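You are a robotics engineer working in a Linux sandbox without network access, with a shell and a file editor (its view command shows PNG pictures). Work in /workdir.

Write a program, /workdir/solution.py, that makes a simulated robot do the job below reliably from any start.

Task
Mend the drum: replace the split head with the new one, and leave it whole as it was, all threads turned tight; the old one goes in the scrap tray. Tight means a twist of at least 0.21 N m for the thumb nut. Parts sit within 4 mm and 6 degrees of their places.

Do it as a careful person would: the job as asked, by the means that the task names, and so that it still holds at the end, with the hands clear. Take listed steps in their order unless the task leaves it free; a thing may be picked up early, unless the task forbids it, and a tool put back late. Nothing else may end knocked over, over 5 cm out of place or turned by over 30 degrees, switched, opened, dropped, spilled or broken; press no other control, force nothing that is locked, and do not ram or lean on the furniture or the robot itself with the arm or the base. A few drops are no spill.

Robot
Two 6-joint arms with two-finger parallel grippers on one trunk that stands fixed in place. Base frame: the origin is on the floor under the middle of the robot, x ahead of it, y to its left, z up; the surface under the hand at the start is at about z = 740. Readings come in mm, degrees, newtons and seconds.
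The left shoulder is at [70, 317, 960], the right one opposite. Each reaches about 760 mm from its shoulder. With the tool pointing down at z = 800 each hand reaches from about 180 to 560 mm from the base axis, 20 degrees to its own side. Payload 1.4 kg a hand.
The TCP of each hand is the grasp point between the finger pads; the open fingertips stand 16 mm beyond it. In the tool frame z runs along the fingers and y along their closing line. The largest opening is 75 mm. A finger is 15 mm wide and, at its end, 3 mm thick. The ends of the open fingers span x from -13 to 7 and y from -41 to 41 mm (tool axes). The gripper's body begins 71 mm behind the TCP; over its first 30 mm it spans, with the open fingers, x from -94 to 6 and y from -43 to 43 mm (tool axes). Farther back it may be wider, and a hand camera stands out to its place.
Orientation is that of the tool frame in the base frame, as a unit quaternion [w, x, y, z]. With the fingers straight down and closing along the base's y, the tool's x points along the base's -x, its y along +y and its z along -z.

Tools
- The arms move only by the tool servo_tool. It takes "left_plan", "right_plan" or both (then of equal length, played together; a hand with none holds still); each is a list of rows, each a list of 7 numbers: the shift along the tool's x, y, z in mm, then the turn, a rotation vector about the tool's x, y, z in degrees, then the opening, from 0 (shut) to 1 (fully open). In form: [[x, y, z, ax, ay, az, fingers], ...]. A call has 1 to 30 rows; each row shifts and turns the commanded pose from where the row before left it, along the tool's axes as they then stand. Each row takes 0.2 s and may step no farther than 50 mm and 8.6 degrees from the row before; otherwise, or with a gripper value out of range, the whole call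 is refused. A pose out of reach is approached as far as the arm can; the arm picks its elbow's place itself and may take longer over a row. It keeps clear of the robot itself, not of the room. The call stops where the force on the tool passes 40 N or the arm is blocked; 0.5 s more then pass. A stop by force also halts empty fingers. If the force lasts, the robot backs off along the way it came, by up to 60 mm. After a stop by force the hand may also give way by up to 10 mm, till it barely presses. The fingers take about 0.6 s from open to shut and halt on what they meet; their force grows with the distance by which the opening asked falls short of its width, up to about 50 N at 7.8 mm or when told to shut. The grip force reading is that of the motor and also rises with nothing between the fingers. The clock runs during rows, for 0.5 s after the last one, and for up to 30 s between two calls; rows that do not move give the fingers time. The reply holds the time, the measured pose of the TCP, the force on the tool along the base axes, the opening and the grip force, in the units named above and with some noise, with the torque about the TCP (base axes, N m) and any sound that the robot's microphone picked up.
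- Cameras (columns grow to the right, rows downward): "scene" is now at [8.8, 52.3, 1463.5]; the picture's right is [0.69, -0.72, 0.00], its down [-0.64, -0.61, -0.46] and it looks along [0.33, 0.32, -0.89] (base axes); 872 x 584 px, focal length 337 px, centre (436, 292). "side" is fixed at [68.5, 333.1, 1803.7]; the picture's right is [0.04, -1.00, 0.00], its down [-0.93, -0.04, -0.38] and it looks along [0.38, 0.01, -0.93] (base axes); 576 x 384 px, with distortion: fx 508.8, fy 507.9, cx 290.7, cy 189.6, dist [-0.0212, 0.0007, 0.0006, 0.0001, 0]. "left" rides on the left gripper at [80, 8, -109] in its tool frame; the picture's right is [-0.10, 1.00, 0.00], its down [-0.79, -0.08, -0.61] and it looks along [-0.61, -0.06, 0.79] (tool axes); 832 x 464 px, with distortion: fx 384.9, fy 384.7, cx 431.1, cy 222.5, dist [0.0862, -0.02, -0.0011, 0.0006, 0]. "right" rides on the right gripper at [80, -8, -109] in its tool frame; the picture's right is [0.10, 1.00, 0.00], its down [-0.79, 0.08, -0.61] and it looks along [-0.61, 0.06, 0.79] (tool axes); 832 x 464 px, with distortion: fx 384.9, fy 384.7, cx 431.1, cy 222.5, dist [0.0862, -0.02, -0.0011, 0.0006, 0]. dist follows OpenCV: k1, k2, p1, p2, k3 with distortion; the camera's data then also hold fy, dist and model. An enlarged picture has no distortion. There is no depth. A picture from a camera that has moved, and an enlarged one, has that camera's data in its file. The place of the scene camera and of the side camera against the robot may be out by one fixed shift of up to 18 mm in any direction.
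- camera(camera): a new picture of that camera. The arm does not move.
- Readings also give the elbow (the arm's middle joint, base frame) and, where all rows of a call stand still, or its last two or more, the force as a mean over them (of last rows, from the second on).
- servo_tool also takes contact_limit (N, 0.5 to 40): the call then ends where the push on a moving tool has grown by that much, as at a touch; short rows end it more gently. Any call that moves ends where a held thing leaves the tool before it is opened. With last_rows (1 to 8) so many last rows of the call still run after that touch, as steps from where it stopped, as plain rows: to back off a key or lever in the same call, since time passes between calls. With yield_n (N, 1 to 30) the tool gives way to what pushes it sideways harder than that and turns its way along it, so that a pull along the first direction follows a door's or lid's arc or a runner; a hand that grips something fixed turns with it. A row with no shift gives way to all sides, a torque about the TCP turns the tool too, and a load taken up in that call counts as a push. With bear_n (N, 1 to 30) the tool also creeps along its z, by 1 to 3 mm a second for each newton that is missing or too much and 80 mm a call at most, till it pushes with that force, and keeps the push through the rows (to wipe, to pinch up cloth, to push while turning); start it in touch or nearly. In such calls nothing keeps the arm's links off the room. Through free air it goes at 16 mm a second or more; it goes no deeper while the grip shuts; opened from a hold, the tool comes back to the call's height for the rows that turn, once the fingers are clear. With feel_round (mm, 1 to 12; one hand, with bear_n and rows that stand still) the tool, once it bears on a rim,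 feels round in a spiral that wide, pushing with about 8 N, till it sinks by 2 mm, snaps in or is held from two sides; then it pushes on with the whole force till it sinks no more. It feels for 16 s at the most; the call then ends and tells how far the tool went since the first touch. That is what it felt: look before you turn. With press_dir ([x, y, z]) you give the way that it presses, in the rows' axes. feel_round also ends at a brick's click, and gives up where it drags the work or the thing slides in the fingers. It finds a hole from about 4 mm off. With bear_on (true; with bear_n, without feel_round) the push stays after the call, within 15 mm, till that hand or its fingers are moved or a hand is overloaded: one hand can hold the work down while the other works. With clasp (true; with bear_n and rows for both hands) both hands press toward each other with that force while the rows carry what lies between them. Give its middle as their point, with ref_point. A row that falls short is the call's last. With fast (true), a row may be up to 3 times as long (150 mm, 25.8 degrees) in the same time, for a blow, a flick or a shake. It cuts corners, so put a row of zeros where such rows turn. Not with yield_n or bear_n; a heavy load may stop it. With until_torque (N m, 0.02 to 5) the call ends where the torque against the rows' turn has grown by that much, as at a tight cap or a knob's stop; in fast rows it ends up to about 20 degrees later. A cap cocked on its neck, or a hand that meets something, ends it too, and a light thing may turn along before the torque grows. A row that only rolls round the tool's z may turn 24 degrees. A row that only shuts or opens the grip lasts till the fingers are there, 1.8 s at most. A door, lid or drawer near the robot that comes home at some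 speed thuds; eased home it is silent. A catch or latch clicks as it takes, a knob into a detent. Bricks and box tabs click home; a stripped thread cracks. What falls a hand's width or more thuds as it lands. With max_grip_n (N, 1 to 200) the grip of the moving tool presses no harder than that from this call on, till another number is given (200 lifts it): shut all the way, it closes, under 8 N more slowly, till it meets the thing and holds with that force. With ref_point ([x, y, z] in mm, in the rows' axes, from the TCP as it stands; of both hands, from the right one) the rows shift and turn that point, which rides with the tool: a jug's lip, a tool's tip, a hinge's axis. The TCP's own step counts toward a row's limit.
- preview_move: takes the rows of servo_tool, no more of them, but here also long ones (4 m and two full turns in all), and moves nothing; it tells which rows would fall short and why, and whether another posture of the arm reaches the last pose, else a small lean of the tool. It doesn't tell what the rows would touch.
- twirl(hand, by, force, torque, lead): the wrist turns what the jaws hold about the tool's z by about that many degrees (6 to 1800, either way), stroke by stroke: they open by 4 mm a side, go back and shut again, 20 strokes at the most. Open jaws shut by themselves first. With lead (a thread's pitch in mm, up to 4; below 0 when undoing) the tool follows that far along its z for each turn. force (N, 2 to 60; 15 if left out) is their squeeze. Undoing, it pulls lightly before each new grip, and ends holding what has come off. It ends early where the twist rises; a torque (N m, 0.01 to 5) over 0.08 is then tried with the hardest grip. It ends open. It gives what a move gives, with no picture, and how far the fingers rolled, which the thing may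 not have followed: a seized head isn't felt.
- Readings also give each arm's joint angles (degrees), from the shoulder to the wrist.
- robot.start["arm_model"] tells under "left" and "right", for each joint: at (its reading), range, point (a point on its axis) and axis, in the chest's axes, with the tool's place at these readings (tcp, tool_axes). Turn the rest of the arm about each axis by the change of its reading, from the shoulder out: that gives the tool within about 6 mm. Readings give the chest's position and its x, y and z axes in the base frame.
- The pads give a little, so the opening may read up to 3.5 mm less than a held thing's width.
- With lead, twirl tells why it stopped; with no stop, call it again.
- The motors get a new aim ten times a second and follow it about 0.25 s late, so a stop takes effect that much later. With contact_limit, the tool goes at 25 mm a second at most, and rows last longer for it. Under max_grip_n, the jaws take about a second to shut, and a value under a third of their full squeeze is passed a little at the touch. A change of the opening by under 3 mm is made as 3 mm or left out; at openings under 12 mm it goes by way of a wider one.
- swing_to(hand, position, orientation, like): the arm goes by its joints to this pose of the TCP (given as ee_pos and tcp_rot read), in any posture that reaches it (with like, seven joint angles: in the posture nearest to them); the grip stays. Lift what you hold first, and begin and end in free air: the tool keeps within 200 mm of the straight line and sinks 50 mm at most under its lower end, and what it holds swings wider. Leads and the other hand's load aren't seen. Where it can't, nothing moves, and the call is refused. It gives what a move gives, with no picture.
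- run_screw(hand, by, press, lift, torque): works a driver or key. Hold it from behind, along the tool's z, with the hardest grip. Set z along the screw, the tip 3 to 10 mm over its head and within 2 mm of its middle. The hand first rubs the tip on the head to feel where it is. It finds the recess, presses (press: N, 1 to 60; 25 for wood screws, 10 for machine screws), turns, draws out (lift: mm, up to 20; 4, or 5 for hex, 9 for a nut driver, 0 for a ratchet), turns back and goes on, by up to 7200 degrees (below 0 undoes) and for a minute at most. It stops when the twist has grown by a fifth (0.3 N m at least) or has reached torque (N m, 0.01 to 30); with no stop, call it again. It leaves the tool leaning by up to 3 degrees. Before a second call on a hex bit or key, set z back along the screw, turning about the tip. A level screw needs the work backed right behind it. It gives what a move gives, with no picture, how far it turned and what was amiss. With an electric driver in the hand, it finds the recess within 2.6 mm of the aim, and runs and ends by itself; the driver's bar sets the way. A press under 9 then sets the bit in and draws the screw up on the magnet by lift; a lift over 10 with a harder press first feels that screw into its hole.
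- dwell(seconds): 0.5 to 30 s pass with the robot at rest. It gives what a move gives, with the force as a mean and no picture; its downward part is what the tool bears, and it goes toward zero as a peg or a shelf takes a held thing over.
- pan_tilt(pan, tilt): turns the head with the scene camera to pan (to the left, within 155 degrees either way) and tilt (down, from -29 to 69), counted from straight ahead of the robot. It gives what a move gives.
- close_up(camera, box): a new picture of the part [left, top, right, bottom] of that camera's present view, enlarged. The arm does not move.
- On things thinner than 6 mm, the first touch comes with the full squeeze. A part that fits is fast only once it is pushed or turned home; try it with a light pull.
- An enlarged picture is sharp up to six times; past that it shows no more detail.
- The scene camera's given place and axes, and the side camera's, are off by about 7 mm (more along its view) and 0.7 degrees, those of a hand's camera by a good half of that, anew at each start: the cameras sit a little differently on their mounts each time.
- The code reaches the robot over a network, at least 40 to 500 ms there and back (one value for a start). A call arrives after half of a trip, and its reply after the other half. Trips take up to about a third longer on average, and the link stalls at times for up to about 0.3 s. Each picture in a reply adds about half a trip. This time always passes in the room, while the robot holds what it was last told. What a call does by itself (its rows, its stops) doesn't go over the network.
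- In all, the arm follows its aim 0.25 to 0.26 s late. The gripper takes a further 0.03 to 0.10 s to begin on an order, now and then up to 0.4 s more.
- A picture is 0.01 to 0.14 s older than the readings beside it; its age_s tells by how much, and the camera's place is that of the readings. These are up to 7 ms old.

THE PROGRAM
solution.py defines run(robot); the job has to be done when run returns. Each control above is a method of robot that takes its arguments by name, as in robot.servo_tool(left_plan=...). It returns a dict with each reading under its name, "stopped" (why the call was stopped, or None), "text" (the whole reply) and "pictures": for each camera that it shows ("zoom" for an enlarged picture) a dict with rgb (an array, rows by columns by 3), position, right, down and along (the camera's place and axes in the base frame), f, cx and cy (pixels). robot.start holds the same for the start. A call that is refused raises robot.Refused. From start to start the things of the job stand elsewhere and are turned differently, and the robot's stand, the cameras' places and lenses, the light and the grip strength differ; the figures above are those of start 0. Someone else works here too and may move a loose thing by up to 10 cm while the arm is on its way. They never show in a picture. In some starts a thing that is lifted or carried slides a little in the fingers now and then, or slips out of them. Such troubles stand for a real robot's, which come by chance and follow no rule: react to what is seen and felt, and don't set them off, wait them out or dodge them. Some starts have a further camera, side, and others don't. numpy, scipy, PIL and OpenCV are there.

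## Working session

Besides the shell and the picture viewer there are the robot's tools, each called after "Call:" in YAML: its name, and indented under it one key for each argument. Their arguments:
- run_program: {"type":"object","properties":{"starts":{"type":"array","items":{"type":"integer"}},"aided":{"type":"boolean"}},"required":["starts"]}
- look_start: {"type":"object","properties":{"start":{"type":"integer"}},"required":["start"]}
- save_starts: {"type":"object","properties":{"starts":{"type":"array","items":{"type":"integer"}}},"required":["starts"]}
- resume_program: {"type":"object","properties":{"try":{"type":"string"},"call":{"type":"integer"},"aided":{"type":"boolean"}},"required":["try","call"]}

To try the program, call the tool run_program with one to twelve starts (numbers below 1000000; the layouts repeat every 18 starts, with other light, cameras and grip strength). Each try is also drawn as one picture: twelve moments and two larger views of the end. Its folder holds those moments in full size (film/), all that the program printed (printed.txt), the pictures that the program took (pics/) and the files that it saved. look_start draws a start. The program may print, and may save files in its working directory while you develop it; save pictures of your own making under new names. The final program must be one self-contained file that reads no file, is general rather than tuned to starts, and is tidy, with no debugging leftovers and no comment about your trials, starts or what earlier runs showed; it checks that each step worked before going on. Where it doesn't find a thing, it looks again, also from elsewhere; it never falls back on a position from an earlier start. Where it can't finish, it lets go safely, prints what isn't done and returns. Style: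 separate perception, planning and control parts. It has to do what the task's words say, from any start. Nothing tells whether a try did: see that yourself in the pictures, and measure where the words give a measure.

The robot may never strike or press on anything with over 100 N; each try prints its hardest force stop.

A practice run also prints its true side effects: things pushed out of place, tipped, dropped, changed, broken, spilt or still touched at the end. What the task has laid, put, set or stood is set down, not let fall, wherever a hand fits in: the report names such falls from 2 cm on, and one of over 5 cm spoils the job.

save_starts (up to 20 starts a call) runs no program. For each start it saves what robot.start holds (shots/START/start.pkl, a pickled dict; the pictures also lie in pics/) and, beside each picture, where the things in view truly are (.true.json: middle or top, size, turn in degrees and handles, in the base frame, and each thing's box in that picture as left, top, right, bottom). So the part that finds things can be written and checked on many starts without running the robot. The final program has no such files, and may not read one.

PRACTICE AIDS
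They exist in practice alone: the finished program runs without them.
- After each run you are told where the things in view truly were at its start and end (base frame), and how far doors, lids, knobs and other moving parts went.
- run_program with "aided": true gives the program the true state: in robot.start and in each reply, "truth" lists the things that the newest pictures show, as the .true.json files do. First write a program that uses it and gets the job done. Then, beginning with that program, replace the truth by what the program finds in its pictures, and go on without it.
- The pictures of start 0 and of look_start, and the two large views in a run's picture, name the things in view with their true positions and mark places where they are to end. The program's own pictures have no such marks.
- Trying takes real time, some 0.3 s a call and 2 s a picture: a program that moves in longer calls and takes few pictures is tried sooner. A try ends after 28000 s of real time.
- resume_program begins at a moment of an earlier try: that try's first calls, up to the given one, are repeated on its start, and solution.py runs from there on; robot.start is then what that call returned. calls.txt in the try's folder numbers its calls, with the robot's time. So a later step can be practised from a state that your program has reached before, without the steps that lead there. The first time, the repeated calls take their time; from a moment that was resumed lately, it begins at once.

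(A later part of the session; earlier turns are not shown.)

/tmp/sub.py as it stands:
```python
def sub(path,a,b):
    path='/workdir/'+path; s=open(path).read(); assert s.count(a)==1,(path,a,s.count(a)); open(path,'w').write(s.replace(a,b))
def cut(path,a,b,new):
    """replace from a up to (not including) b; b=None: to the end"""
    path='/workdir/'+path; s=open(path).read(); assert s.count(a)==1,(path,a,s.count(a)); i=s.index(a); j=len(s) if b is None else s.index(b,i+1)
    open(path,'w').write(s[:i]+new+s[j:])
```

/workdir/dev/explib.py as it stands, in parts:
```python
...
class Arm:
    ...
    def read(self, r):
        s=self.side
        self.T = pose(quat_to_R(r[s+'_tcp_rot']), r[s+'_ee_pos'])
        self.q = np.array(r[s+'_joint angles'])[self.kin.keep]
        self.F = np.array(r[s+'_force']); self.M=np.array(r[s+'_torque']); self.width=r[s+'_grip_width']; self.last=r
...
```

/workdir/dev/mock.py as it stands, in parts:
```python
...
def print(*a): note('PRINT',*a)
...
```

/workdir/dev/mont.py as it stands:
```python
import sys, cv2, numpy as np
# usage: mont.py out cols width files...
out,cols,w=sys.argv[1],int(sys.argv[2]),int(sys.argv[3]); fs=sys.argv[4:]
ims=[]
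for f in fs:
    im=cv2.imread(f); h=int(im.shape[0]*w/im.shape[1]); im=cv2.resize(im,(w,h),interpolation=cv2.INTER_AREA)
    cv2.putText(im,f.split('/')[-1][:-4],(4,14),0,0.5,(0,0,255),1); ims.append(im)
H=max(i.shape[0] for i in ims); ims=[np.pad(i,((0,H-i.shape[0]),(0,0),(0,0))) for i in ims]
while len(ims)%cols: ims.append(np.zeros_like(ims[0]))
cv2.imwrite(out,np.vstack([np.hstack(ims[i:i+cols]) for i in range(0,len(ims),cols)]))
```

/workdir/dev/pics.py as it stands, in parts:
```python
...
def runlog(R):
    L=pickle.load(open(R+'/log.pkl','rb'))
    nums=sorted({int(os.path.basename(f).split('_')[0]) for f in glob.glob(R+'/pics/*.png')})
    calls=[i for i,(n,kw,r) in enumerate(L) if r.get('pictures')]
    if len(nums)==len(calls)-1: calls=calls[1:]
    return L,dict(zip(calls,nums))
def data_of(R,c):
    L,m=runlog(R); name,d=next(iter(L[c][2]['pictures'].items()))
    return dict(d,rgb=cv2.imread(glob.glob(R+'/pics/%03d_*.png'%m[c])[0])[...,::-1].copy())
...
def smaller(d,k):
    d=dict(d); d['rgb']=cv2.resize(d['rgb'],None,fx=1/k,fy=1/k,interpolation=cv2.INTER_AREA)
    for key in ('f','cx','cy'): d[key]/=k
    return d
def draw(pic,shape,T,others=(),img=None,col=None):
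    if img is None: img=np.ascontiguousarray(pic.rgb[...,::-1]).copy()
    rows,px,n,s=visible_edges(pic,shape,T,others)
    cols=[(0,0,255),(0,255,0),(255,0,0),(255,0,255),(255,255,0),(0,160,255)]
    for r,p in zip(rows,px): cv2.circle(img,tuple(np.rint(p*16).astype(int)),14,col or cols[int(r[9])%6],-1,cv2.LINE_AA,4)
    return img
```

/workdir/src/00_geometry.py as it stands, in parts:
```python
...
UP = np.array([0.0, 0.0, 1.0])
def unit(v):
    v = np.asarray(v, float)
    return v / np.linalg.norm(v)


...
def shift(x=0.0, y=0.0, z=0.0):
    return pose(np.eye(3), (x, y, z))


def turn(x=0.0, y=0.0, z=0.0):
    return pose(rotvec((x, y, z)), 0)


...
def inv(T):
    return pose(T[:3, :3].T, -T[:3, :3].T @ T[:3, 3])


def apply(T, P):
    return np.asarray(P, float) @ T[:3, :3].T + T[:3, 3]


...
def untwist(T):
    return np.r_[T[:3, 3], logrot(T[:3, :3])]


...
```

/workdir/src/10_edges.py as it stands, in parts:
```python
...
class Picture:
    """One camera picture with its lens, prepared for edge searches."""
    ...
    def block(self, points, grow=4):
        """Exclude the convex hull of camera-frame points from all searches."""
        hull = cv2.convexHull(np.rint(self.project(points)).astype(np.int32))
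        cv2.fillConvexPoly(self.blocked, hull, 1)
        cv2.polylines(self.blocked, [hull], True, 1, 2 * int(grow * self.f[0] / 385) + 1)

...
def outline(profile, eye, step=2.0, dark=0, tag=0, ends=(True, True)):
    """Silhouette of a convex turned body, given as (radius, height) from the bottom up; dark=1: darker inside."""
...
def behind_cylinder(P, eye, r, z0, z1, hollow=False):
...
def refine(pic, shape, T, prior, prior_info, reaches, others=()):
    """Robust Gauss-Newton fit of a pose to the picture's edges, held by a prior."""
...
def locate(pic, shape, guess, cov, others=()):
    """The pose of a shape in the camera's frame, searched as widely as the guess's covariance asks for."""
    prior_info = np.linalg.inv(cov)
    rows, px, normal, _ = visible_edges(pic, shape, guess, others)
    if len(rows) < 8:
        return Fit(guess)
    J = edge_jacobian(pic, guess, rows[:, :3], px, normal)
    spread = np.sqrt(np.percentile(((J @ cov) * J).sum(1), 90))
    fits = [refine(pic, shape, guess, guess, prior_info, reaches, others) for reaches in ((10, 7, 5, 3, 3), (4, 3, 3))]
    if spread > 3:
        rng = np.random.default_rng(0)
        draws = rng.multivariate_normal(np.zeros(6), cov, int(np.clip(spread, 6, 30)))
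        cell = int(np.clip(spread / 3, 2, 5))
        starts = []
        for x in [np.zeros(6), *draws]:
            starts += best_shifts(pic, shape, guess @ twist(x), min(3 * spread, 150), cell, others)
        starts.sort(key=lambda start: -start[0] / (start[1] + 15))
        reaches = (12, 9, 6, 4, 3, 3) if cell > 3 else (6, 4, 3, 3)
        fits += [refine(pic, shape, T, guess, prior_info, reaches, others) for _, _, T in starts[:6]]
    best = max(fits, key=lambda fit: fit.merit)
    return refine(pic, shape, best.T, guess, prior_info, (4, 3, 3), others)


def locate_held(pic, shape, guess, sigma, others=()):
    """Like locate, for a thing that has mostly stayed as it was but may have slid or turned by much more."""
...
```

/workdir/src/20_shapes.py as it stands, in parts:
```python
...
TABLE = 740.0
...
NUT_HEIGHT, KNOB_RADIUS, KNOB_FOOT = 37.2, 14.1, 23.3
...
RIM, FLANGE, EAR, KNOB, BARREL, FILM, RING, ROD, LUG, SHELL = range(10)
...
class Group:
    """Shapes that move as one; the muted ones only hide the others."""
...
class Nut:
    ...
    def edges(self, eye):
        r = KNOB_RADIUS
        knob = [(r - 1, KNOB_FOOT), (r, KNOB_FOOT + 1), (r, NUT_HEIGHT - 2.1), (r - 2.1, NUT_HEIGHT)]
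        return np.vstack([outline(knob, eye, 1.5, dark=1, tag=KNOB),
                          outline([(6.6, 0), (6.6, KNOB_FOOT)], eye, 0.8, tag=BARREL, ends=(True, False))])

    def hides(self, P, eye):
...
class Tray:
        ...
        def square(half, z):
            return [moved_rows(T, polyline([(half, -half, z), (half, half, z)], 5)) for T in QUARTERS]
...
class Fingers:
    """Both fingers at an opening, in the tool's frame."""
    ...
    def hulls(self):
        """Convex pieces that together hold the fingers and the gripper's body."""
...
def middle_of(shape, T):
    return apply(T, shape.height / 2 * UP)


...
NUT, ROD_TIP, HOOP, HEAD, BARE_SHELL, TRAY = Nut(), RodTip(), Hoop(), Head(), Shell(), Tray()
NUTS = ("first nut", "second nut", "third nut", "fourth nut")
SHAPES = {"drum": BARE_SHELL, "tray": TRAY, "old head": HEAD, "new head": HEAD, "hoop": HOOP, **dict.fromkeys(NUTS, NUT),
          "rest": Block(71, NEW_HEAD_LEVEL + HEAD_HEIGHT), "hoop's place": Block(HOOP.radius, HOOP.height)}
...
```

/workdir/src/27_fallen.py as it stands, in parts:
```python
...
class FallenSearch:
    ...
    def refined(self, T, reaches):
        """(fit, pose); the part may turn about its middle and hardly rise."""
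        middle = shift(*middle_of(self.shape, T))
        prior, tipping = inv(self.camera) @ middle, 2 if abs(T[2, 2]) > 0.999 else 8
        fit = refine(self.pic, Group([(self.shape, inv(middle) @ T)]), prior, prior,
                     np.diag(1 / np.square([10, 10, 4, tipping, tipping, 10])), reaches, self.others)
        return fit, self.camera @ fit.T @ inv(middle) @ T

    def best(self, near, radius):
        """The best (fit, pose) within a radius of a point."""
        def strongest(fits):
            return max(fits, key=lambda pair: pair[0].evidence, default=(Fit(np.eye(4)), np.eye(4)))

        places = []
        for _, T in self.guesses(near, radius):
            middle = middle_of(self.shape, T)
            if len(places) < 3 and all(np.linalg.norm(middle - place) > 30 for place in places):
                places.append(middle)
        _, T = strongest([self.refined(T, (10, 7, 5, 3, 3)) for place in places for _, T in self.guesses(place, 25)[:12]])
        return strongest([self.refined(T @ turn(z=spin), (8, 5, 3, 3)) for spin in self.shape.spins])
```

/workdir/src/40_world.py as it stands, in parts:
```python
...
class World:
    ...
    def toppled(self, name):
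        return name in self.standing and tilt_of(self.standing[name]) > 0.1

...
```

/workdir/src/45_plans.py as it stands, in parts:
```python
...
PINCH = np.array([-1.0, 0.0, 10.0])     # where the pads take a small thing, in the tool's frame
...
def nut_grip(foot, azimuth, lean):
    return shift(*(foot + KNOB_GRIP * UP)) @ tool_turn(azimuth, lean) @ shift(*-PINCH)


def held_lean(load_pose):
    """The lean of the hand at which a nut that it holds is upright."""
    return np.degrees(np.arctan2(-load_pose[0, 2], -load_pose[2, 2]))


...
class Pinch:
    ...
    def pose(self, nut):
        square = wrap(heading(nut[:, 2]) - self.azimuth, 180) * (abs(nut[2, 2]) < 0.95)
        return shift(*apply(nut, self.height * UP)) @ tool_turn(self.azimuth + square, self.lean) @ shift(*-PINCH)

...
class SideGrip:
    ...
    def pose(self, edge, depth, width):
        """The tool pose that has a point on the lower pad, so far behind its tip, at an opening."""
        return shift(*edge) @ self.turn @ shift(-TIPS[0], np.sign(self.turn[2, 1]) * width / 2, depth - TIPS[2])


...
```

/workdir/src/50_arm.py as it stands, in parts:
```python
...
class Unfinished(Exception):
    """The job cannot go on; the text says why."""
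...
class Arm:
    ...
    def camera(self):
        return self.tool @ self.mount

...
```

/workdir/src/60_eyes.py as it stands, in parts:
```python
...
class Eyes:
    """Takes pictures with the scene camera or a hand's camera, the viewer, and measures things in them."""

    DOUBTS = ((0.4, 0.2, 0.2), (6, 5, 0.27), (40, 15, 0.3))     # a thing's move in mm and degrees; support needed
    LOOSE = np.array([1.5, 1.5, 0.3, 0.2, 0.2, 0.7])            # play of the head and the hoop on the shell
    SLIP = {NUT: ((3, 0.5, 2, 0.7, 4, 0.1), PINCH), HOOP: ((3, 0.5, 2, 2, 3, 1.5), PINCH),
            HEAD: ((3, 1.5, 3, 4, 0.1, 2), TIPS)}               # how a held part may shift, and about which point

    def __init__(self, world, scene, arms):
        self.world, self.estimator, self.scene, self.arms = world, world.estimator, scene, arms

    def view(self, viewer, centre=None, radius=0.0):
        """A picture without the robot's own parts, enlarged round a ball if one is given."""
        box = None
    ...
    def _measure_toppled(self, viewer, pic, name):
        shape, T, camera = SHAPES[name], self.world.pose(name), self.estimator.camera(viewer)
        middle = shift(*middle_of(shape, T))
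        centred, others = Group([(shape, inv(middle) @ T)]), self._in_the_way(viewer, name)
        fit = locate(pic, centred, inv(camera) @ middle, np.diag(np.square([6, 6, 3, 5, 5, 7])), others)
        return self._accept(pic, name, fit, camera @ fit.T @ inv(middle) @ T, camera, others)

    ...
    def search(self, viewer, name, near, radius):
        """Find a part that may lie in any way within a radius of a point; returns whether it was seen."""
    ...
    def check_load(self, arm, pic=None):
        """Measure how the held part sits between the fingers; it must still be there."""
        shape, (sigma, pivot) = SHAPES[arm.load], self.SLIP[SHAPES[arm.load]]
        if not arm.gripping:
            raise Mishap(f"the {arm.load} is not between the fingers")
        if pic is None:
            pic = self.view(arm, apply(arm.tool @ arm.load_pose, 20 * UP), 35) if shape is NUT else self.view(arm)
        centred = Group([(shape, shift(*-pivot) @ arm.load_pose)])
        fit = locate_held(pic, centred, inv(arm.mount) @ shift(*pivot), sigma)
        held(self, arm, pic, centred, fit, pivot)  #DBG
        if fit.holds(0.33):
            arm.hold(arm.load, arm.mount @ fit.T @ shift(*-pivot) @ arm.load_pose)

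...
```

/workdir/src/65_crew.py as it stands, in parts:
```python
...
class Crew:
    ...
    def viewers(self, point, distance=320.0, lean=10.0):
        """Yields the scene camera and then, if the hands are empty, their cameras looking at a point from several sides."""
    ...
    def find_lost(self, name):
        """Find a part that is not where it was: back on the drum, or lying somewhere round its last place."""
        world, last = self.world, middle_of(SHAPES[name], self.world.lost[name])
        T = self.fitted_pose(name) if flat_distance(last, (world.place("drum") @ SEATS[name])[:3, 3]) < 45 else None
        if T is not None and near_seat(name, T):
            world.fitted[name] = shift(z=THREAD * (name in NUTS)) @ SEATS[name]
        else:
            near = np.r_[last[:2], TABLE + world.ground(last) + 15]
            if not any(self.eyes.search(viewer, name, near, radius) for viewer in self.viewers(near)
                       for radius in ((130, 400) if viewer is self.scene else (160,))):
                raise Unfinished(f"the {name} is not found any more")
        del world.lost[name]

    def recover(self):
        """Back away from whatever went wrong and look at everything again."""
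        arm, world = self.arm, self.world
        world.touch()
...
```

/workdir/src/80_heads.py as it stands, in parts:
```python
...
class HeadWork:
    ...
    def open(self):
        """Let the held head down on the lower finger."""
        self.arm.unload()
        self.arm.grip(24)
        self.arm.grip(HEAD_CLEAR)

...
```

View /workdir/view/a.png

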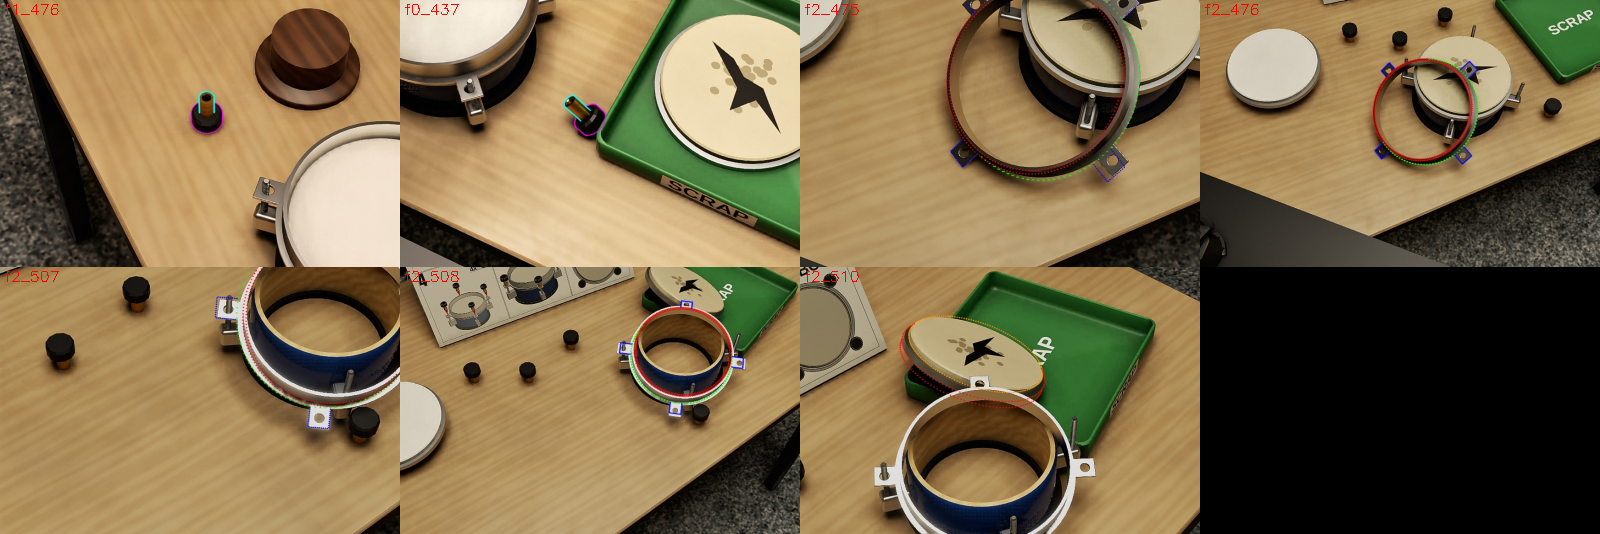

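```bash
cd /workdir && cat > /tmp/e4.py <<'E'
exec(open('/tmp/sub.py').read())
F='src/27_fallen.py'
sub(F,'"""(fit, pose); the part may turn about its middle and hardly rise."""','"""(fit, pose); the part may turn about its middle, and rise by a small share of its size."""')
sub(F,'''        fit = refine(self.pic, Group([(self.shape, inv(middle) @ T)]), prior, prior,
                     np.diag(1 / np.square([10, 10, 4, tipping, tipping, 10])), reaches, self.others)
''','''        sigma = [10, 10, 3 + self.shape.radius / 8, tipping, tipping, 10]
        fit = refine(self.pic, Group([(self.shape, inv(middle) @ T)]), prior, prior, np.diag(1 / np.square(sigma)),
                     reaches, self.others)
''')
sub(F,'''        return strongest([self.refined(T @ turn(z=spin), (8, 5, 3, 3)) for spin in self.shape.spins])''','''        _, T = strongest([self.refined(T @ turn(z=spin), (8, 5, 3, 3)) for spin in self.shape.spins])
        return strongest([self.refined(shift(*(k * self.shape.radius / 6 * unit(T[:3, 3] - self.camera[:3, 3]))) @ T, (6, 4, 3, 3))
                          for k in (0, -1, 1, -2, 2)])''')
Y='src/60_eyes.py'
sub(Y,'np.diag(np.square([6, 6, 3, 5, 5, 7]))','np.diag(np.square([6, 6, 3 + shape.radius / 20, 5, 5, 7]))')
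C='src/65_crew.py'
sub(C,'''                raise Unfinished(f"the {name} is not found any more")
        del world.lost[name]
''','''                raise Unfinished(f"the {name} is not found any more")
        del world.lost[name]
        if world.toppled(name) and name not in NUTS:
            near = middle_of(SHAPES[name], world.pose(name))
            any(viewer is not self.scene and self.eyes.search(viewer, name, near, 40) for viewer in self.viewers(near))
''')
E
python3 /tmp/e4.py; python3 /tmp/t1.py | cut -c1-150; grep -n "^NUT" runs/019_start0/notes.txt | head -4; cat > /tmp/t2.py <<'E'
exec(open('/workdir/dev/pics.py').read())
import re
outs=[]
for st in (0,1,2):
    R=f'/workdir/runs/019_start{st}'; L,m=runlog(R); lean=0
    for line in open(R+'/notes.txt'):
        if line.startswith('NUT'): lean=float(line.split()[3]); side=line.split()[2]
        g=re.match(r' held \w+ nut # (\d+) sup (\S+)',line)
        if g:
            c=int(g[1]); d=data_of(R,c); pic=Picture(d); r=L[c][2] if side+'_ee_pos' in L[c][2] else [x[2] for x in L[:c] if side+'_ee_pos' in x[2]][-1]
            tool=pose(Rotation.from_quat(np.roll(r[side+'_tcp_rot'],-1)).as_matrix(),r[side+'_ee_pos']); mount=inv(tool)@pic.pose
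            mount=inv(locate(Picture(L[0][2]['pictures'][side]|{'rgb':cv2.imread(R+f'/pics/000_{side}.png')[...,::-1].copy()}),Fingers(75),inv(mount),np.diag(np.square([4,4,4,.3,.3,.3]))).T)
            lp=inv(nut_grip(np.zeros(3),0,lean)); centred=Group([(NUT,shift(*-PINCH)@lp)]); res=[]
            for k in (1,1.6,2.2):
                pic=Picture(smaller(d,k))
                for hull in Fingers(28).hulls(): pic.block(apply(inv(mount),hull))
                fit=locate_held(pic,centred,inv(mount)@shift(*PINCH),(3,.5,2,.7,4,.1))
                T=mount@fit.T@shift(*-PINCH)@lp
                res.append('%.2f/%d lean %.1f foot %s'%(fit.support,fit.count,held_lean(T)-lean,(T[:3,3]-lp[:3,3]).round(1)))
            print(st,c,int(lean),' | '.join(res))
E
python3 /tmp/t2.py
```

```text
1 476 first nut {'camera': 'scene', 'box': [374, 231, 480, 337]} sup 0.80 n 148 [511.5 203.1 748.9] tilt 180 1.1s [([474.0, -175.0, 758.0], 0), ([519.
0 437 third nut {'camera': 'scene', 'box': [401, 237, 507, 343]} sup 0.66 n 149 [370.5 173.1 761.1] tilt 134 1.3s [([537.0, 253.0, 758.0], 0), ([465.0
2 475 hoop {'camera': 'scene', 'box': [385, 232, 495, 342]} sup 0.37 n 465 [400.8 123.1 794.5] tilt 31 2.5s [([403.0, 112.0, 803.0], 29)]
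2 476 hoop {'camera': 'scene', 'box': [337, 180, 540, 383]} sup 0.53 n 590 [399.1 121.3 799.5] tilt 28 2.8s [([403.0, 112.0, 803.0], 29)]
2 507 hoop {'camera': 'scene', 'box': [385, 236, 491, 342]} sup 0.45 n 326 [589.8 -39.9 812.1] tilt 42 1.7s [([596.0, -51.0, 815.0], 16)]
2 508 hoop {'camera': 'scene', 'box': [340, 196, 526, 382]} sup 0.44 n 585 [621.  -43.2 775.1] tilt 17 2.8s [([596.0, -51.0, 815.0], 16)]
2 510 old head {'camera': 'scene', 'box': [384, 238, 490, 344]} sup 0.32 n 314 [772.7 -36.3 785.1] tilt 24 1.4s [([780.0, -51.0, 790.0], 28)]
39:NUT 0 left 0 -90 120 t 54.6
111:NUT 1 left 0 -82 128 t 207.6
183:NUT 2 left 0 -111 99 t 354.3
271:NUT 3 left 0 -108 102 t 508.6
0 91 0 0.52/51 lean -10.6 foot [-6.6 -0.  -2.7] | 0.65/51 lean -10.5 foot [-7.   0.  -1.9] | 0.53/67 lean -1.4 foot [-2.6  0.  -1.3]
0 94 0 0.49/53 lean -10.4 foot [-7.8 -0.3 -0.5] | 0.60/52 lean -10.4 foot [-7.8 -0.4 -0.5] | 0.66/51 lean -10.3 foot [-7.8 -0.3 -0.3]
0 161 0 0.58/71 lean 0.0 foot [-0.8  0.1 -0.8] | 0.65/71 lean 0.1 foot [-0.8  0.1 -0.6] | 0.68/71 lean 0.1 foot [-0.9  0.1 -0.5]
0 164 0 0.53/70 lean -0.1 foot [-1.   0.2 -0.3] | 0.58/69 lean -0.2 foot [-1.1  0.1 -0.3] | 0.62/69 lean -0.3 foot [-1.1  0.  -0.3]
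0 230 0 0.52/68 lean -0.7 foot [ 0.1 -1.2 -2.7] | 0.60/68 lean -0.5 foot [-0.2 -1.1 -2.1] | 0.65/53 lean -9.7 foot [-6.2  0.2 -0.2]
0 233 0 0.65/69 lean -0.6 foot [ 0.3 -1.1 -3.3] | 0.73/68 lean -0.6 foot [ 0.2 -1.  -3.1] | 0.75/70 lean -0.7 foot [ 0.1 -0.9 -2.9]
0 314 0 0.64/71 lean -0.8 foot [-2.7 -0.  -3.5] | 0.71/71 lean -0.8 foot [-2.9 -0.1 -3.2] | 0.76/71 lean -0.9 foot [-3.  -0.1 -3.1]
0 317 0 0.55/71 lean -0.8 foot [-2.8 -0.1 -3.2] | 0.62/71 lean -0.8 foot [-3.  -0.1 -2.9] | 0.57/71 lean -0.8 foot [-3.9 -0.1 -1.3]
0 427 0 0.52/53 lean -11.3 foot [-9.7 -0.4 -2.8] | 0.64/51 lean -11.2 foot [-9.8 -0.4 -2.5] | 0.67/53 lean -11.1 foot [-9.9 -0.3 -2.3]
0 446 -3 0.50/72 lean 3.4 foot [-0.6  1.  -4.5] | 0.64/72 lean 3.7 foot [-0.5  1.  -4.6] | 0.67/72 lean 3.7 foot [-0.6  0.9 -4.4]
0 454 -3 0.46/51 lean -7.5 foot [-7.7 -0.2 -2.6] | 0.52/53 lean -7.1 foot [-7.6  0.3 -2.6] | 0.58/53 lean -7.1 foot [-7.7  0.2 -2.4]
0 528 0 0.60/53 lean -27.2 foot [-14.6  -0.5  -2.1] | 0.55/54 lean -10.0 foot [-8.2  0.1  3.1] | 0.64/54 lean -10.1 foot [-8.1  0.2  2.9]
0 533 0 0.46/71 lean -0.2 foot [-2.2  0.4  1.4] | 0.49/72 lean 0.1 foot [-2.2  0.3  1.5] | 0.49/71 lean 0.5 foot [-1.1  0.   0.1]
0 536 0 0.50/73 lean 0.1 foot [-2.   0.1  1.7] | 0.56/70 lean 0.1 foot [-2.   0.1  1.8] | 0.59/70 lean 0.0 foot [-2.1  0.1  2. ]
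1 126 36 0.61/110 lean -2.0 foot [-1.3 -1.   1. ] | 0.67/111 lean -1.9 foot [-1.4 -0.9  1.2] | 0.63/110 lean -1.9 foot [-1.4 -0.8  1.1]
1 129 36 0.47/109 lean -1.8 foot [-1.1 -0.6  0.5] | 0.57/110 lean -1.9 foot [-1.1 -0.7  0.5] | 0.61/108 lean -1.7 foot [-1.1 -0.7  0.5]
1 196 0 0.56/71 lean 0.0 foot [1.  0.  0.2] | 0.65/71 lean 0.1 foot [ 1.  -0.   0.1] | 0.69/71 lean 0.0 foot [ 1.  -0.   0.2]
1 199 0 0.49/71 lean 0.1 foot [0.9 0.  0.3] | 0.54/71 lean 0.0 foot [0.9 0.  0.3] | 0.55/72 lean 0.0 foot [0.9 0.  0.3]
1 266 0 0.52/71 lean 0.1 foot [0.9 0.1 0.6] | 0.65/71 lean 0.3 foot [-0.1  0.   2.7] | 0.69/71 lean 0.2 foot [-0.  -0.   2.5]
1 269 0 0.53/71 lean 0.1 foot [-0.1  0.1  2.5] | 0.59/69 lean -0.1 foot [-0.1  0.   2.5] | 0.61/69 lean -0.2 foot [-0.   0.   2.4]
1 351 0 0.56/75 lean 0.9 foot [-0.4 -0.5 -3.3] | 0.64/75 lean 0.9 foot [-0.5 -0.4 -3. ] | 0.69/75 lean 0.9 foot [-0.6 -0.3 -2.9]
1 354 0 0.48/75 lean 0.7 foot [-0.8 -0.2 -2.7] | 0.56/76 lean 0.6 foot [-0.9 -0.2 -2.6] | 0.61/75 lean 0.6 foot [-1.  -0.1 -2.4]
2 91 0 0.42/73 lean -1.5 foot [-2.6  0.3 -4.1] | 0.60/53 lean -12.9 foot [-10.4  -0.1  -1.9] | 0.55/73 lean -1.4 foot [-3.   0.1 -3.5]
2 94 0 0.47/73 lean -1.8 foot [-3.3  1.1 -3.2] | 0.54/73 lean -1.8 foot [-3.4  1.  -3. ] | 0.60/74 lean -1.9 foot [-3.6  0.9 -2.8]
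2 160 0 0.58/76 lean -0.2 foot [-2.6  0.6  0.5] | 0.65/76 lean -0.2 foot [-2.6  0.5  0.5] | 0.65/72 lean -0.2 foot [-2.2  0.1 -0. ]
2 163 0 0.62/73 lean -0.4 foot [-2.5  0.7  0.2] | 0.71/74 lean -0.4 foot [-2.6  0.7  0.3] | 0.74/73 lean -0.5 foot [-2.6  0.7  0.3]
2 343 36 0.66/111 lean -1.9 foot [-4.6 -0.1 -2.3] | 0.73/112 lean -1.4 foot [-4.6 -0.1 -2.2] | 0.77/112 lean -1.3 foot [-4.7 -0.2 -2. ]
2 346 36 0.61/111 lean -2.0 foot [-4.8 -0.1 -2. ] | 0.76/111 lean -1.6 foot [-4.7 -0.2 -2.1] | 0.79/111 lean -1.5 foot [-4.9 -0.2 -1.9]
2 443 24 0.60/104 lean 1.0 foot [-0.6  0.2 -1.4] | 0.67/103 lean 0.9 foot [-0.7  0.2 -1.2] | 0.70/104 lean 0.8 foot [-0.8  0.2 -1.1]
2 446 24 0.57/104 lean 0.8 foot [-0.5  0.1 -1.8] | 0.67/102 lean 0.8 foot [-0.6  0.1 -1.5] | 0.71/103 lean 0.8 foot [-0.7  0.1 -1.3]
```

```bash
cd /workdir && cat > /tmp/t2.py <<'E'
exec(open('/workdir/dev/pics.py').read())
import re
def cases():
  for st in (0,1,2):
    R=f'/workdir/runs/019_start{st}'; L,m=runlog(R); lean=0; mounts={}
    for line in open(R+'/notes.txt'):
        if line.startswith('NUT'): lean=float(line.split()[3]); side=line.split()[2]
        g=re.match(r' held \w+ nut # (\d+) sup (\S+)',line)
        if g:
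            c=int(g[1]); d=data_of(R,c)
            if side not in mounts:
                r=L[0][2]; pic=Picture(r['pictures'][side]|{'rgb':cv2.imread(R+f'/pics/000_{side}.png')[...,::-1].copy()})
                tool=pose(Rotation.from_quat(np.roll(r[side+'_tcp_rot'],-1)).as_matrix(),r[side+'_ee_pos']); mount=inv(tool)@pic.pose
                k=[i for i in m if L[i][1].get('camera')==side][0]
                mounts[side]=inv(locate(Picture(data_of(R,k)),Fingers(75),inv(mount),np.diag(np.square([4,4,4,.3,.3,.3]))).T)
            yield st,c,max(lean,0),d,mounts[side]
def fit_held(d,mount,lean,k):
    lp=inv(nut_grip(np.zeros(3),0,lean)); centred=Group([(NUT,shift(*-PINCH)@lp)])
    pic=Picture(smaller(d,k))
    for hull in Fingers(28).hulls(): pic.block(apply(inv(mount),hull))
    fit=locate_held(pic,centred,inv(mount)@shift(*PINCH),(3,.5,2,.7,4,.1))
    return pic,centred,fit,mount@fit.T@shift(*-PINCH)@lp,lp
if __name__=='__main__':
  outs=[]
  for st,c,lean,d,mount in cases():
    if (st,c) in ((0,91),(0,94),(0,427),(0,528),(0,454),(0,161)):
        pic,centred,fit,T,lp=fit_held(d,mount,lean,1)
        img=draw(pic,centred,fit.T); img=(255*(img/255.)**0.6).astype(np.uint8); f=f'/tmp/h{st}_{c}.jpg'; cv2.imwrite(f,img[60:420,230:600]); outs.append(f); print(c,held_lean(T))
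  os.system('cd /workdir; python3 dev/mont.py view/a.png 3 480 '+' '.join(outs))
E
python3 /tmp/t2.py
```

```text
91 -10.598971327185087
94 -10.37435713293716
161 0.10273822625774294
427 -11.263863336626505
454 0.23398026054542467
528 -27.19399056964726
```

View /workdir/view/a.png

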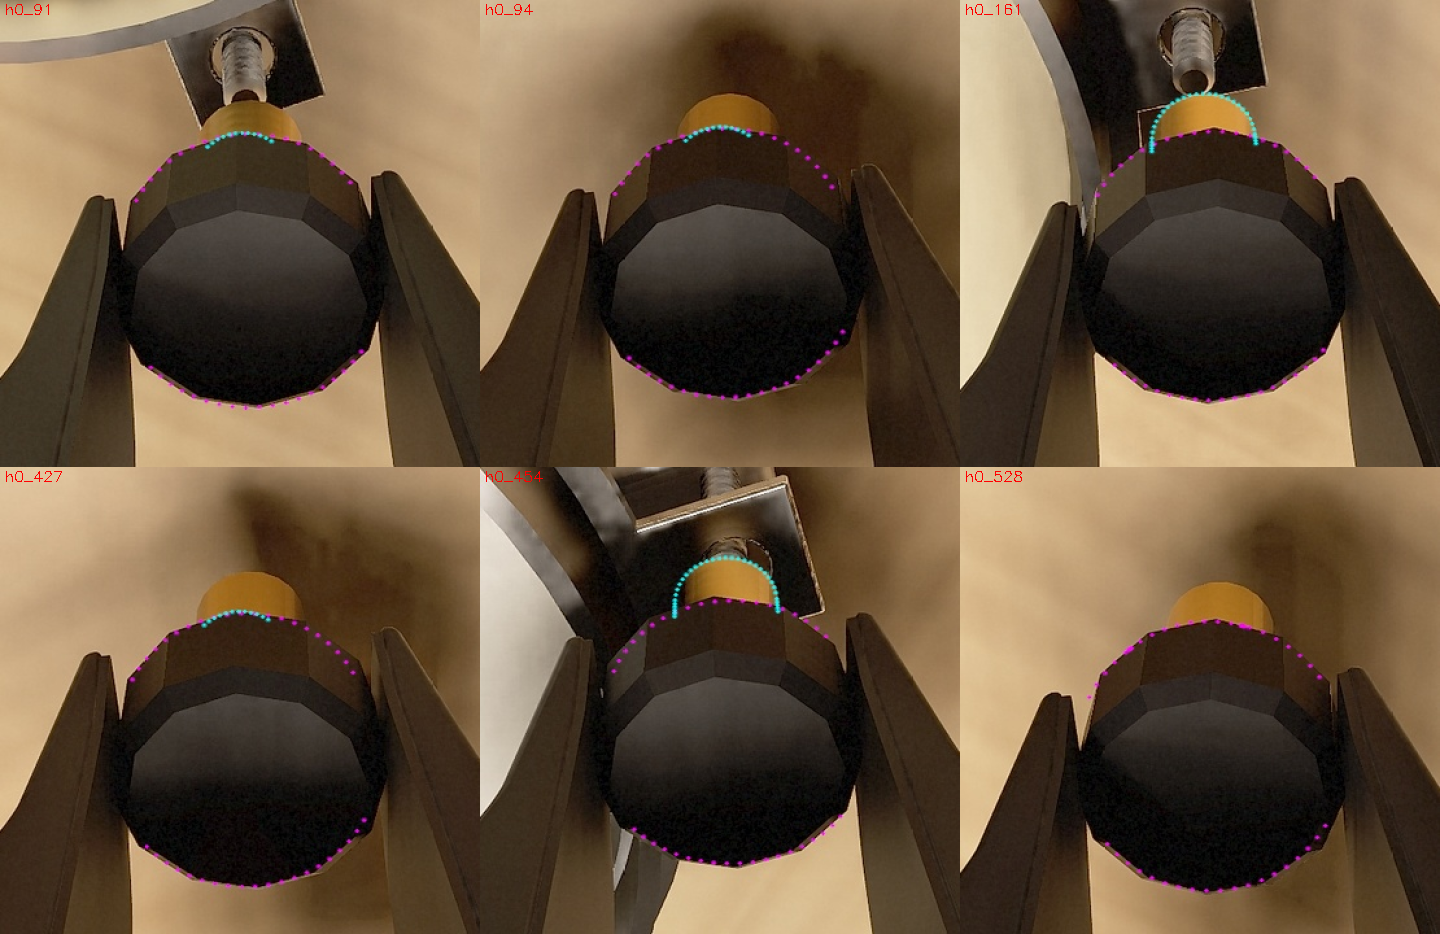

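```bash
cd /workdir && cat > /tmp/t3.py <<'E'
__name__='x'
exec(open('/tmp/t2.py').read())
outs=[]
for st,c,lean,d,mount in cases():
    if (st,c) in ((0,91),(0,427),(0,528)):
        lp=inv(nut_grip(np.zeros(3),0,lean)); centred=Group([(NUT,shift(*-PINCH)@lp)]); pic=Picture(d)
        for hull in Fingers(28).hulls(): pic.block(apply(inv(mount),hull))
        guess=inv(mount)@shift(*PINCH)
        for s in (0.35,1,3):
            fit=locate(pic,centred,guess,np.diag(np.square(s*np.array((3,.5,2,.7,4,.1)))))
            print(c,s,'%.2f %d ev %.1f sur %.0f'%(fit.support,fit.count,fit.evidence,fit.surprise),untwist(inv(guess)@fit.T),'barrel %.2f'%fit.hits[fit.tags==BARREL].mean())
            if s==0.35: img=draw(pic,centred,fit.T,img=draw(pic,centred,guess,col=(0,255,0)))
        img=(255*(img/255.)**0.6).astype(np.uint8); f=f'/tmp/h{st}_{c}.jpg'; cv2.imwrite(f,img[60:420,230:600]); outs.append(f)
os.system('cd /workdir; python3 dev/mont.py view/a.png 3 480 '+' '.join(outs))
E
python3 /tmp/t3.py 2>&1 | grep -v Warn
```

```text
  print(c,s,'%.2f %d ev %.1f sur %.0f'%(fit.support,fit.count,fit.evidence,fit.surprise),untwist(inv(guess)@fit.T),'barrel %.2f'%fit.hits[fit.tags==BARREL].mean())
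  ret = ret.dtype.type(ret / rcount)
91 0.35 0.33 69 ev 8.6 sur 5 [-2.1  0.  -0.4 -0.  -1.  -0. ] barrel 0.18
91 1 0.52 51 ev 16.0 sur 8 [ -0.5   0.1  -2.2   0.1 -10.6  -0. ] barrel 0.58
91 3 0.61 69 ev 28.3 sur 2 [-0.7 -0.1 -3.1 -2.4 -1.1 -0. ] barrel 0.56
427 0.35 0.16 71 ev -2.5 sur 19 [-4.2  0.  -1.  -0.  -1.  -0. ] barrel 0.09
427 1 0.52 53 ev 16.3 sur 11 [ -3.3  -0.4  -2.3   0.  -11.3  -0. ] barrel 0.62
427 3 0.60 49 ev 19.5 sur 7 [  0.7  -0.3  -5.5   1.8 -28.3   0. ] barrel nan
528 0.35 0.27 71 ev 5.3 sur 2 [-1.4  0.   0.2  0.   0.8 -0. ] barrel 0.16
528 1 0.35 75 ev 11.4 sur 1 [-2.2  0.1  1.5  0.1  2.  -0. ] barrel 0.14
528 3 0.60 53 ev 20.9 sur 5 [  0.4   0.    1.5   1.  -27.2  -0. ] barrel nan
```

View /workdir/view/a.png

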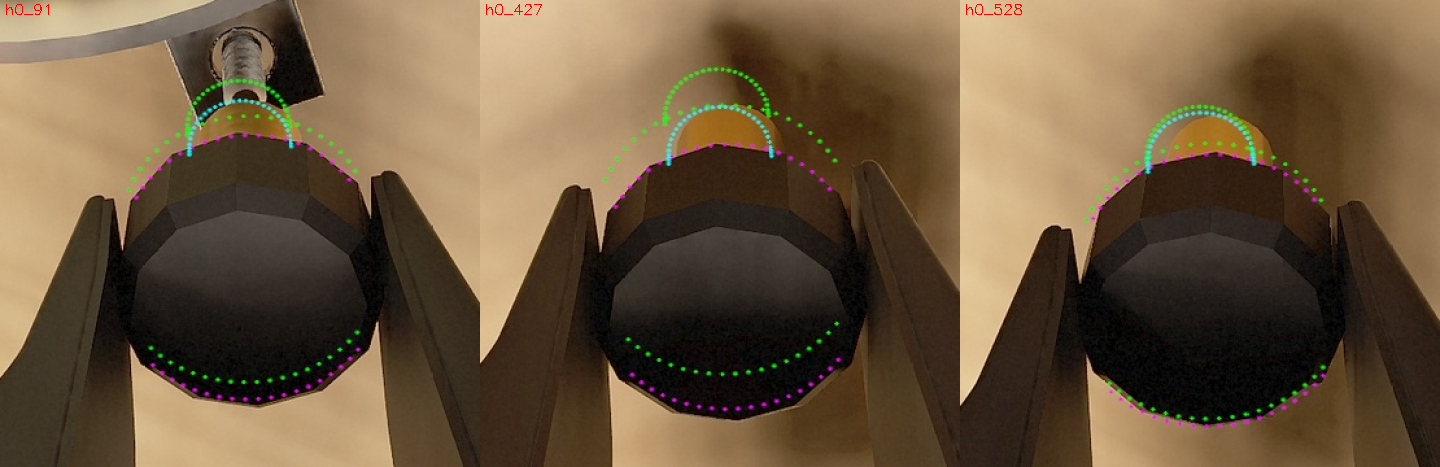

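```bash
cd /workdir && cat > /tmp/e5.py <<'E'
exec(open('/tmp/sub.py').read())
sub('src/20_shapes.py','''        return np.vstack([outline(knob, eye, 1.5, dark=1, tag=KNOB),
                          outline([(6.6, 0), (6.6, KNOB_FOOT)], eye, 0.8, tag=BARREL, ends=(True, False))])
''','''        barrel = outline([(6.6, 0), (6.6, KNOB_FOOT)], eye, 0.8, tag=BARREL, ends=(True, False))
        apart = ~behind_cylinder(barrel[:, :3], eye, r + 1, KNOB_FOOT - 0.5, NUT_HEIGHT)
        return np.vstack([outline(knob, eye, 1.5, dark=1, tag=KNOB), barrel[apart]])
''')
sub('src/10_edges.py','''    best = max(fits, key=lambda fit: fit.merit)
    return refine''','''    best = max(fits, key=lambda fit: fit.evidence)
    return refine''')
sub('src/60_eyes.py','NUT: ((3, 0.5, 2, 0.7, 4, 0.1), PINCH)','NUT: ((3, 0.8, 3, 2.5, 4, 0.1), PINCH)')
E
python3 /tmp/e5.py; sed -i 's/(3,.5,2,.7,4,.1)/Eyes.SLIP[NUT][0]/' /tmp/t2.py; cat > /tmp/t4.py <<'E'
__name__='x'
exec(open('/tmp/t2.py').read())
for st,c,lean,d,mount in cases():
    res=[]
    for k in (1,1.6,2.2):
        t=time.time(); pic,centred,fit,T,lp=fit_held(d,mount,lean,k)
        res.append('%.2f/%d %5.1f %s'%(fit.support,fit.count,held_lean(T)-lean,(T[:3,3]-lp[:3,3]).round(1)))
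    print(st,c,int(lean),' | '.join(res),'%.1f'%(time.time()-t))
E
python3 /tmp/t4.py
```

```text
0 91 0 0.68/58  -1.1 [-1.3  1.2 -3.1] | 0.76/57  -1.1 [-1.4  1.2 -2.9] | 0.68/57  -1.3 [-2.   0.5 -2. ] 0.2
0 94 0 0.49/59  -1.1 [-2.2  1.1 -1.5] | 0.62/59  -1.1 [-1.9  1.2 -2.1] | 0.66/58  -1.1 [-2.   1.2 -1.9] 0.2
0 161 0 0.65/59   0.1 [-0.6  0.2 -0.9] | 0.72/59   0.1 [-0.7  0.2 -0.8] | 0.76/59   0.1 [-0.7  0.2 -0.8] 0.2
0 164 0 0.58/59  -0.1 [-0.9  0.2 -0.4] | 0.66/59  -0.2 [-0.9  0.2 -0.4] | 0.70/58  -0.2 [-1.   0.1 -0.4] 0.2
0 230 0 0.55/59  -0.2 [-0.3 -1.2 -1.7] | 0.62/59  -0.2 [-0.5 -1.2 -1.4] | 0.63/59  -0.2 [-0.6 -0.9 -1.1] 0.2
0 233 0 0.66/58  -0.3 [ 0.1 -1.1 -2.7] | 0.71/58  -0.3 [-0.1 -1.  -2.3] | 0.74/59  -0.4 [-0.3 -0.9 -2. ] 0.2
0 314 0 0.66/59  -0.7 [-2.8 -0.1 -3.3] | 0.75/59  -0.7 [-3.  -0.1 -3. ] | 0.79/59  -0.8 [-3.1 -0.1 -2.8] 0.2
0 317 0 0.57/59  -0.7 [-3.2 -0.1 -2.4] | 0.67/59  -0.7 [-3.1 -0.1 -2.6] | 0.71/59  -0.8 [-3.3 -0.1 -2.4] 0.2
0 427 0 0.59/59  -0.3 [-2.4  1.4 -5.1] | 0.65/59  -0.4 [-2.6  1.4 -4.7] | 0.70/58  -0.4 [-2.8  1.3 -4.5] 0.2
0 446 0 0.69/59  -0.3 [-2.2  1.2 -5.5] | 0.74/59  -0.2 [-2.3  1.2 -5.3] | 0.78/58  -0.1 [-2.4  1.1 -5.1] 0.2
0 454 0 0.54/59  -0.1 [-2.4  1.1 -5.1] | 0.59/59   0.0 [-2.3  1.1 -5.1] | 0.62/60   0.1 [-2.4  1.1 -5. ] 0.2
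0 528 0 0.58/63   0.3 [-2.1  2.5  1.6] | 0.67/63   0.2 [-2.3  2.5  1.9] | 0.72/63   0.2 [-2.3  2.4  1.9] 0.2
0 533 0 0.67/63   0.4 [-2.1  2.4  1.6] | 0.75/61   0.4 [-2.1  2.3  1.7] | 0.79/60   0.5 [-2.   2.2  1.7] 0.2
0 536 0 0.53/61   0.0 [-2.2  0.   2.1] | 0.59/60   0.2 [-2.1  0.   2.1] | 0.62/61   0.2 [-2.2  0.1  2.2] 0.2
1 126 36 0.65/107  -0.0 [-1.  -1.   0.6] | 0.71/106  -1.7 [-1.3 -1.   1.1] | 0.66/105  -1.6 [-1.3 -0.9  1. ] 0.2
1 129 36 0.52/105  -1.8 [-1.1 -0.8  0.5] | 0.61/105  -1.7 [-1.1 -0.8  0.6] | 0.64/102  -1.7 [-1.1 -0.8  0.6] 0.2
1 196 0 0.58/59  -0.0 [0.9 0.1 0.3] | 0.67/59  -0.0 [0.9 0.  0.3] | 0.73/59  -0.0 [ 0.9 -0.   0.3] 0.2
1 199 0 0.50/60   0.1 [0.8 0.1 0.4] | 0.56/59   0.0 [0.8 0.1 0.5] | 0.59/59  -0.0 [0.8 0.1 0.5] 0.2
1 266 0 0.56/60   0.2 [0.6 0.1 1. ] | 0.70/60   0.3 [-0.3 -0.   3. ] | 0.67/59  -0.0 [0.4 0.1 1.5] 0.2
1 269 0 0.55/60   0.2 [-0.2  0.   2.8] | 0.61/59  -0.1 [-0.3  0.   2.9] | 0.63/59  -0.1 [-0.3 -0.   2.9] 0.2
1 351 0 0.61/63   0.9 [-0.3 -0.4 -3.6] | 0.67/63   1.0 [-0.8 -0.3 -2.6] | 0.71/64   0.9 [-0.9 -0.3 -2.5] 0.2
1 354 0 0.52/63   0.8 [-0.9 -0.3 -2.7] | 0.61/63   0.6 [-1.  -0.2 -2.5] | 0.67/62   0.5 [-1.2 -0.2 -2.2] 0.2
2 91 0 0.63/61  -1.9 [-2.8  1.5 -3.9] | 0.69/61  -1.9 [-2.9  1.5 -3.9] | 0.72/61  -1.9 [-2.9  1.4 -3.8] 0.2
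2 94 0 0.63/61  -1.8 [-3.2  1.3 -3.2] | 0.71/61  -1.8 [-3.3  1.2 -3. ] | 0.67/60  -1.6 [-3.6  0.8 -2.3] 0.2
2 160 0 0.64/62  -0.2 [-2.3  0.8  0.1] | 0.70/63  -0.3 [-2.2  0.7  0. ] | 0.76/61  -0.3 [-2.2  0.6  0. ] 0.2
2 163 0 0.66/63  -0.4 [-2.3  0.7  0.1] | 0.72/63  -0.5 [-2.3  0.7  0. ] | 0.76/60  -0.6 [-2.3  0.7  0. ] 0.2
2 343 36 0.69/107  -1.8 [-4.4 -0.1 -2.4] | 0.77/106  -1.6 [-4.4 -0.2 -2.4] | 0.80/106  -1.4 [-4.4 -0.2 -2.4] 0.2
2 346 36 0.66/107  -2.0 [-4.6 -0.1 -2.3] | 0.79/106  -1.7 [-4.5 -0.2 -2.4] | 0.83/106  -1.6 [-4.5 -0.2 -2.3] 0.2
2 443 24 0.64/97   1.0 [-0.3  0.3 -1.8] | 0.71/96   1.0 [-0.4  0.4 -1.6] | 0.73/97   0.9 [-0.5  0.4 -1.5] 0.2
2 446 24 0.62/97   0.8 [-0.1  0.3 -2.2] | 0.70/96   0.8 [-0.3  0.3 -2. ] | 0.72/94   0.7 [-0.4  0.2 -1.8] 0.2
```

```bash
cd /workdir && python3 - <<'E'
exec(open('/tmp/sub.py').read())
sub('src/60_eyes.py','apply(arm.tool @ arm.load_pose, 20 * UP), 35)','middle_of(NUT, arm.tool @ arm.load_pose), 52)')
E
cat > /tmp/t5.py <<'E'
exec(open('/workdir/dev/pics.py').read())
import re
for st in (0,1,2):
    R=f'/workdir/runs/019_start{st}'; L,m=runlog(R)
    for line in open(R+'/notes.txt'):
        g=re.match(r' look \w+ nut [lr] 0.4 # (\d+) sup (\S+).*true \[(\d+), (-?\d+), (\d+)\] -?\d+ (\d+)',line)
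        if g:
            c=int(g[1]); d=data_of(R,c); k=d['f']/385; res=[]
            for kk in (k,k/1.5):
                pic=Picture(smaller(d,kk)); ray=pic.pose[:3,2]; p=pic.pose[:3,3]+ray*(758.6-pic.pose[2,3])/ray[2]
                fit=locate(pic,NUT,inv(pic.pose)@shift(p[0],p[1],TABLE),np.diag(np.square([4,4,4,2,2,1])))
                res.append('%.2f/%d'%(fit.support,fit.count))
            print(st,c,'was',g[2],'tilt',g[6],'k %.1f'%k,res)
E
python3 /tmp/t5.py
```

```text
0 99 was 0.35 tilt 0 k 2.7 ['0.18/72', '0.13/81']
0 169 was 0.35 tilt 0 k 2.8 ['0.17/55', '0.11/56']
0 238 was 0.03 tilt 135 k 2.8 ['0.64/51', '0.57/51']
0 322 was 0.29 tilt 0 k 2.8 ['0.22/58', '0.18/57']
0 423 was 0.36 tilt 0 k 2.8 ['0.21/61', '0.18/67']
0 524 was 0.45 tilt 0 k 2.8 ['0.18/48', '0.18/63']
0 583 was 0.08 tilt 135 k 2.7 ['0.45/64', '0.33/64']
0 598 was 0.09 tilt 135 k 2.7 ['0.43/66', '0.35/62']
0 613 was 0.12 tilt 135 k 2.7 ['0.43/65', '0.34/64']
0 628 was 0.08 tilt 135 k 2.7 ['0.43/66', '0.33/65']
0 643 was 0.08 tilt 135 k 2.7 ['0.41/68', '0.34/64']
1 134 was 0.48 tilt 0 k 2.6 ['0.00/0', '0.00/0']
1 204 was 0.47 tilt 0 k 2.9 ['0.26/54', '0.15/63']
1 275 was 0.46 tilt 0 k 2.9 ['0.14/68', '0.14/65']
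1 359 was 0.34 tilt 0 k 2.8 ['0.15/90', '0.14/92']
1 467 was 0.01 tilt 180 k 2.5 ['0.00/0', '0.00/0']
1 485 was 0.12 tilt 180 k 2.5 ['0.00/0', '0.00/0']
1 504 was 0.11 tilt 180 k 2.5 ['0.00/0', '0.00/0']
1 523 was 0.11 tilt 180 k 2.5 ['0.00/0', '0.00/0']
1 542 was 0.12 tilt 180 k 2.6 ['0.00/0', '0.00/0']
1 561 was 0.13 tilt 180 k 2.6 ['0.00/0', '0.00/0']
1 580 was 0.12 tilt 180 k 2.5 ['0.00/0', '0.00/0']
2 99 was 0.53 tilt 0 k 2.8 ['0.44/83', '0.67/73']
2 168 was 0.41 tilt 0 k 2.9 ['0.06/93', '0.05/91']
2 351 was 0.61 tilt 0 k 2.5 ['0.42/51', '0.39/59']
2 451 was 0.48 tilt 0 k 2.5 ['0.41/54', '0.37/56']
```

```bash
cd /workdir && sed -i 's/ray=pic.pose\[:3,2\];/ray=pic.pose[:3,:3]@pic.rays([[pic.w\/2,pic.h\/2]])[0];/' /tmp/t5.py && python3 /tmp/t5.py
```

```text
0 99 was 0.35 tilt 0 k 2.7 ['0.46/73', '0.41/73']
0 169 was 0.35 tilt 0 k 2.8 ['0.54/73', '0.42/73']
0 238 was 0.03 tilt 135 k 2.8 ['0.24/73', '0.20/69']
0 322 was 0.29 tilt 0 k 2.8 ['0.64/73', '0.58/73']
0 423 was 0.36 tilt 0 k 2.8 ['0.52/73', '0.45/73']
0 524 was 0.45 tilt 0 k 2.8 ['0.58/73', '0.50/73']
0 583 was 0.08 tilt 135 k 2.7 ['0.44/73', '0.41/73']
0 598 was 0.09 tilt 135 k 2.7 ['0.40/73', '0.38/73']
0 613 was 0.12 tilt 135 k 2.7 ['0.40/73', '0.38/73']
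0 628 was 0.08 tilt 135 k 2.7 ['0.41/73', '0.38/73']
0 643 was 0.08 tilt 135 k 2.7 ['0.41/73', '0.39/73']
1 134 was 0.48 tilt 0 k 2.6 ['0.62/128', '0.59/128']
1 204 was 0.47 tilt 0 k 2.9 ['0.64/89', '0.60/88']
1 275 was 0.46 tilt 0 k 2.9 ['0.65/91', '0.59/91']
1 359 was 0.34 tilt 0 k 2.8 ['0.59/91', '0.53/91']
1 467 was 0.01 tilt 180 k 2.5 ['0.08/127', '0.05/130']
1 485 was 0.12 tilt 180 k 2.5 ['0.24/130', '0.18/127']
1 504 was 0.11 tilt 180 k 2.5 ['0.20/126', '0.21/129']
1 523 was 0.11 tilt 180 k 2.5 ['0.22/126', '0.17/127']
1 542 was 0.12 tilt 180 k 2.6 ['0.19/127', '0.16/123']
1 561 was 0.13 tilt 180 k 2.6 ['0.21/129', '0.17/127']
1 580 was 0.12 tilt 180 k 2.5 ['0.21/127', '0.17/125']
2 99 was 0.53 tilt 0 k 2.8 ['0.70/88', '0.70/87']
2 168 was 0.41 tilt 0 k 2.9 ['0.59/89', '0.55/89']
2 351 was 0.61 tilt 0 k 2.5 ['0.72/132', '0.68/132']
2 451 was 0.48 tilt 0 k 2.5 ['0.59/124', '0.56/122']
```

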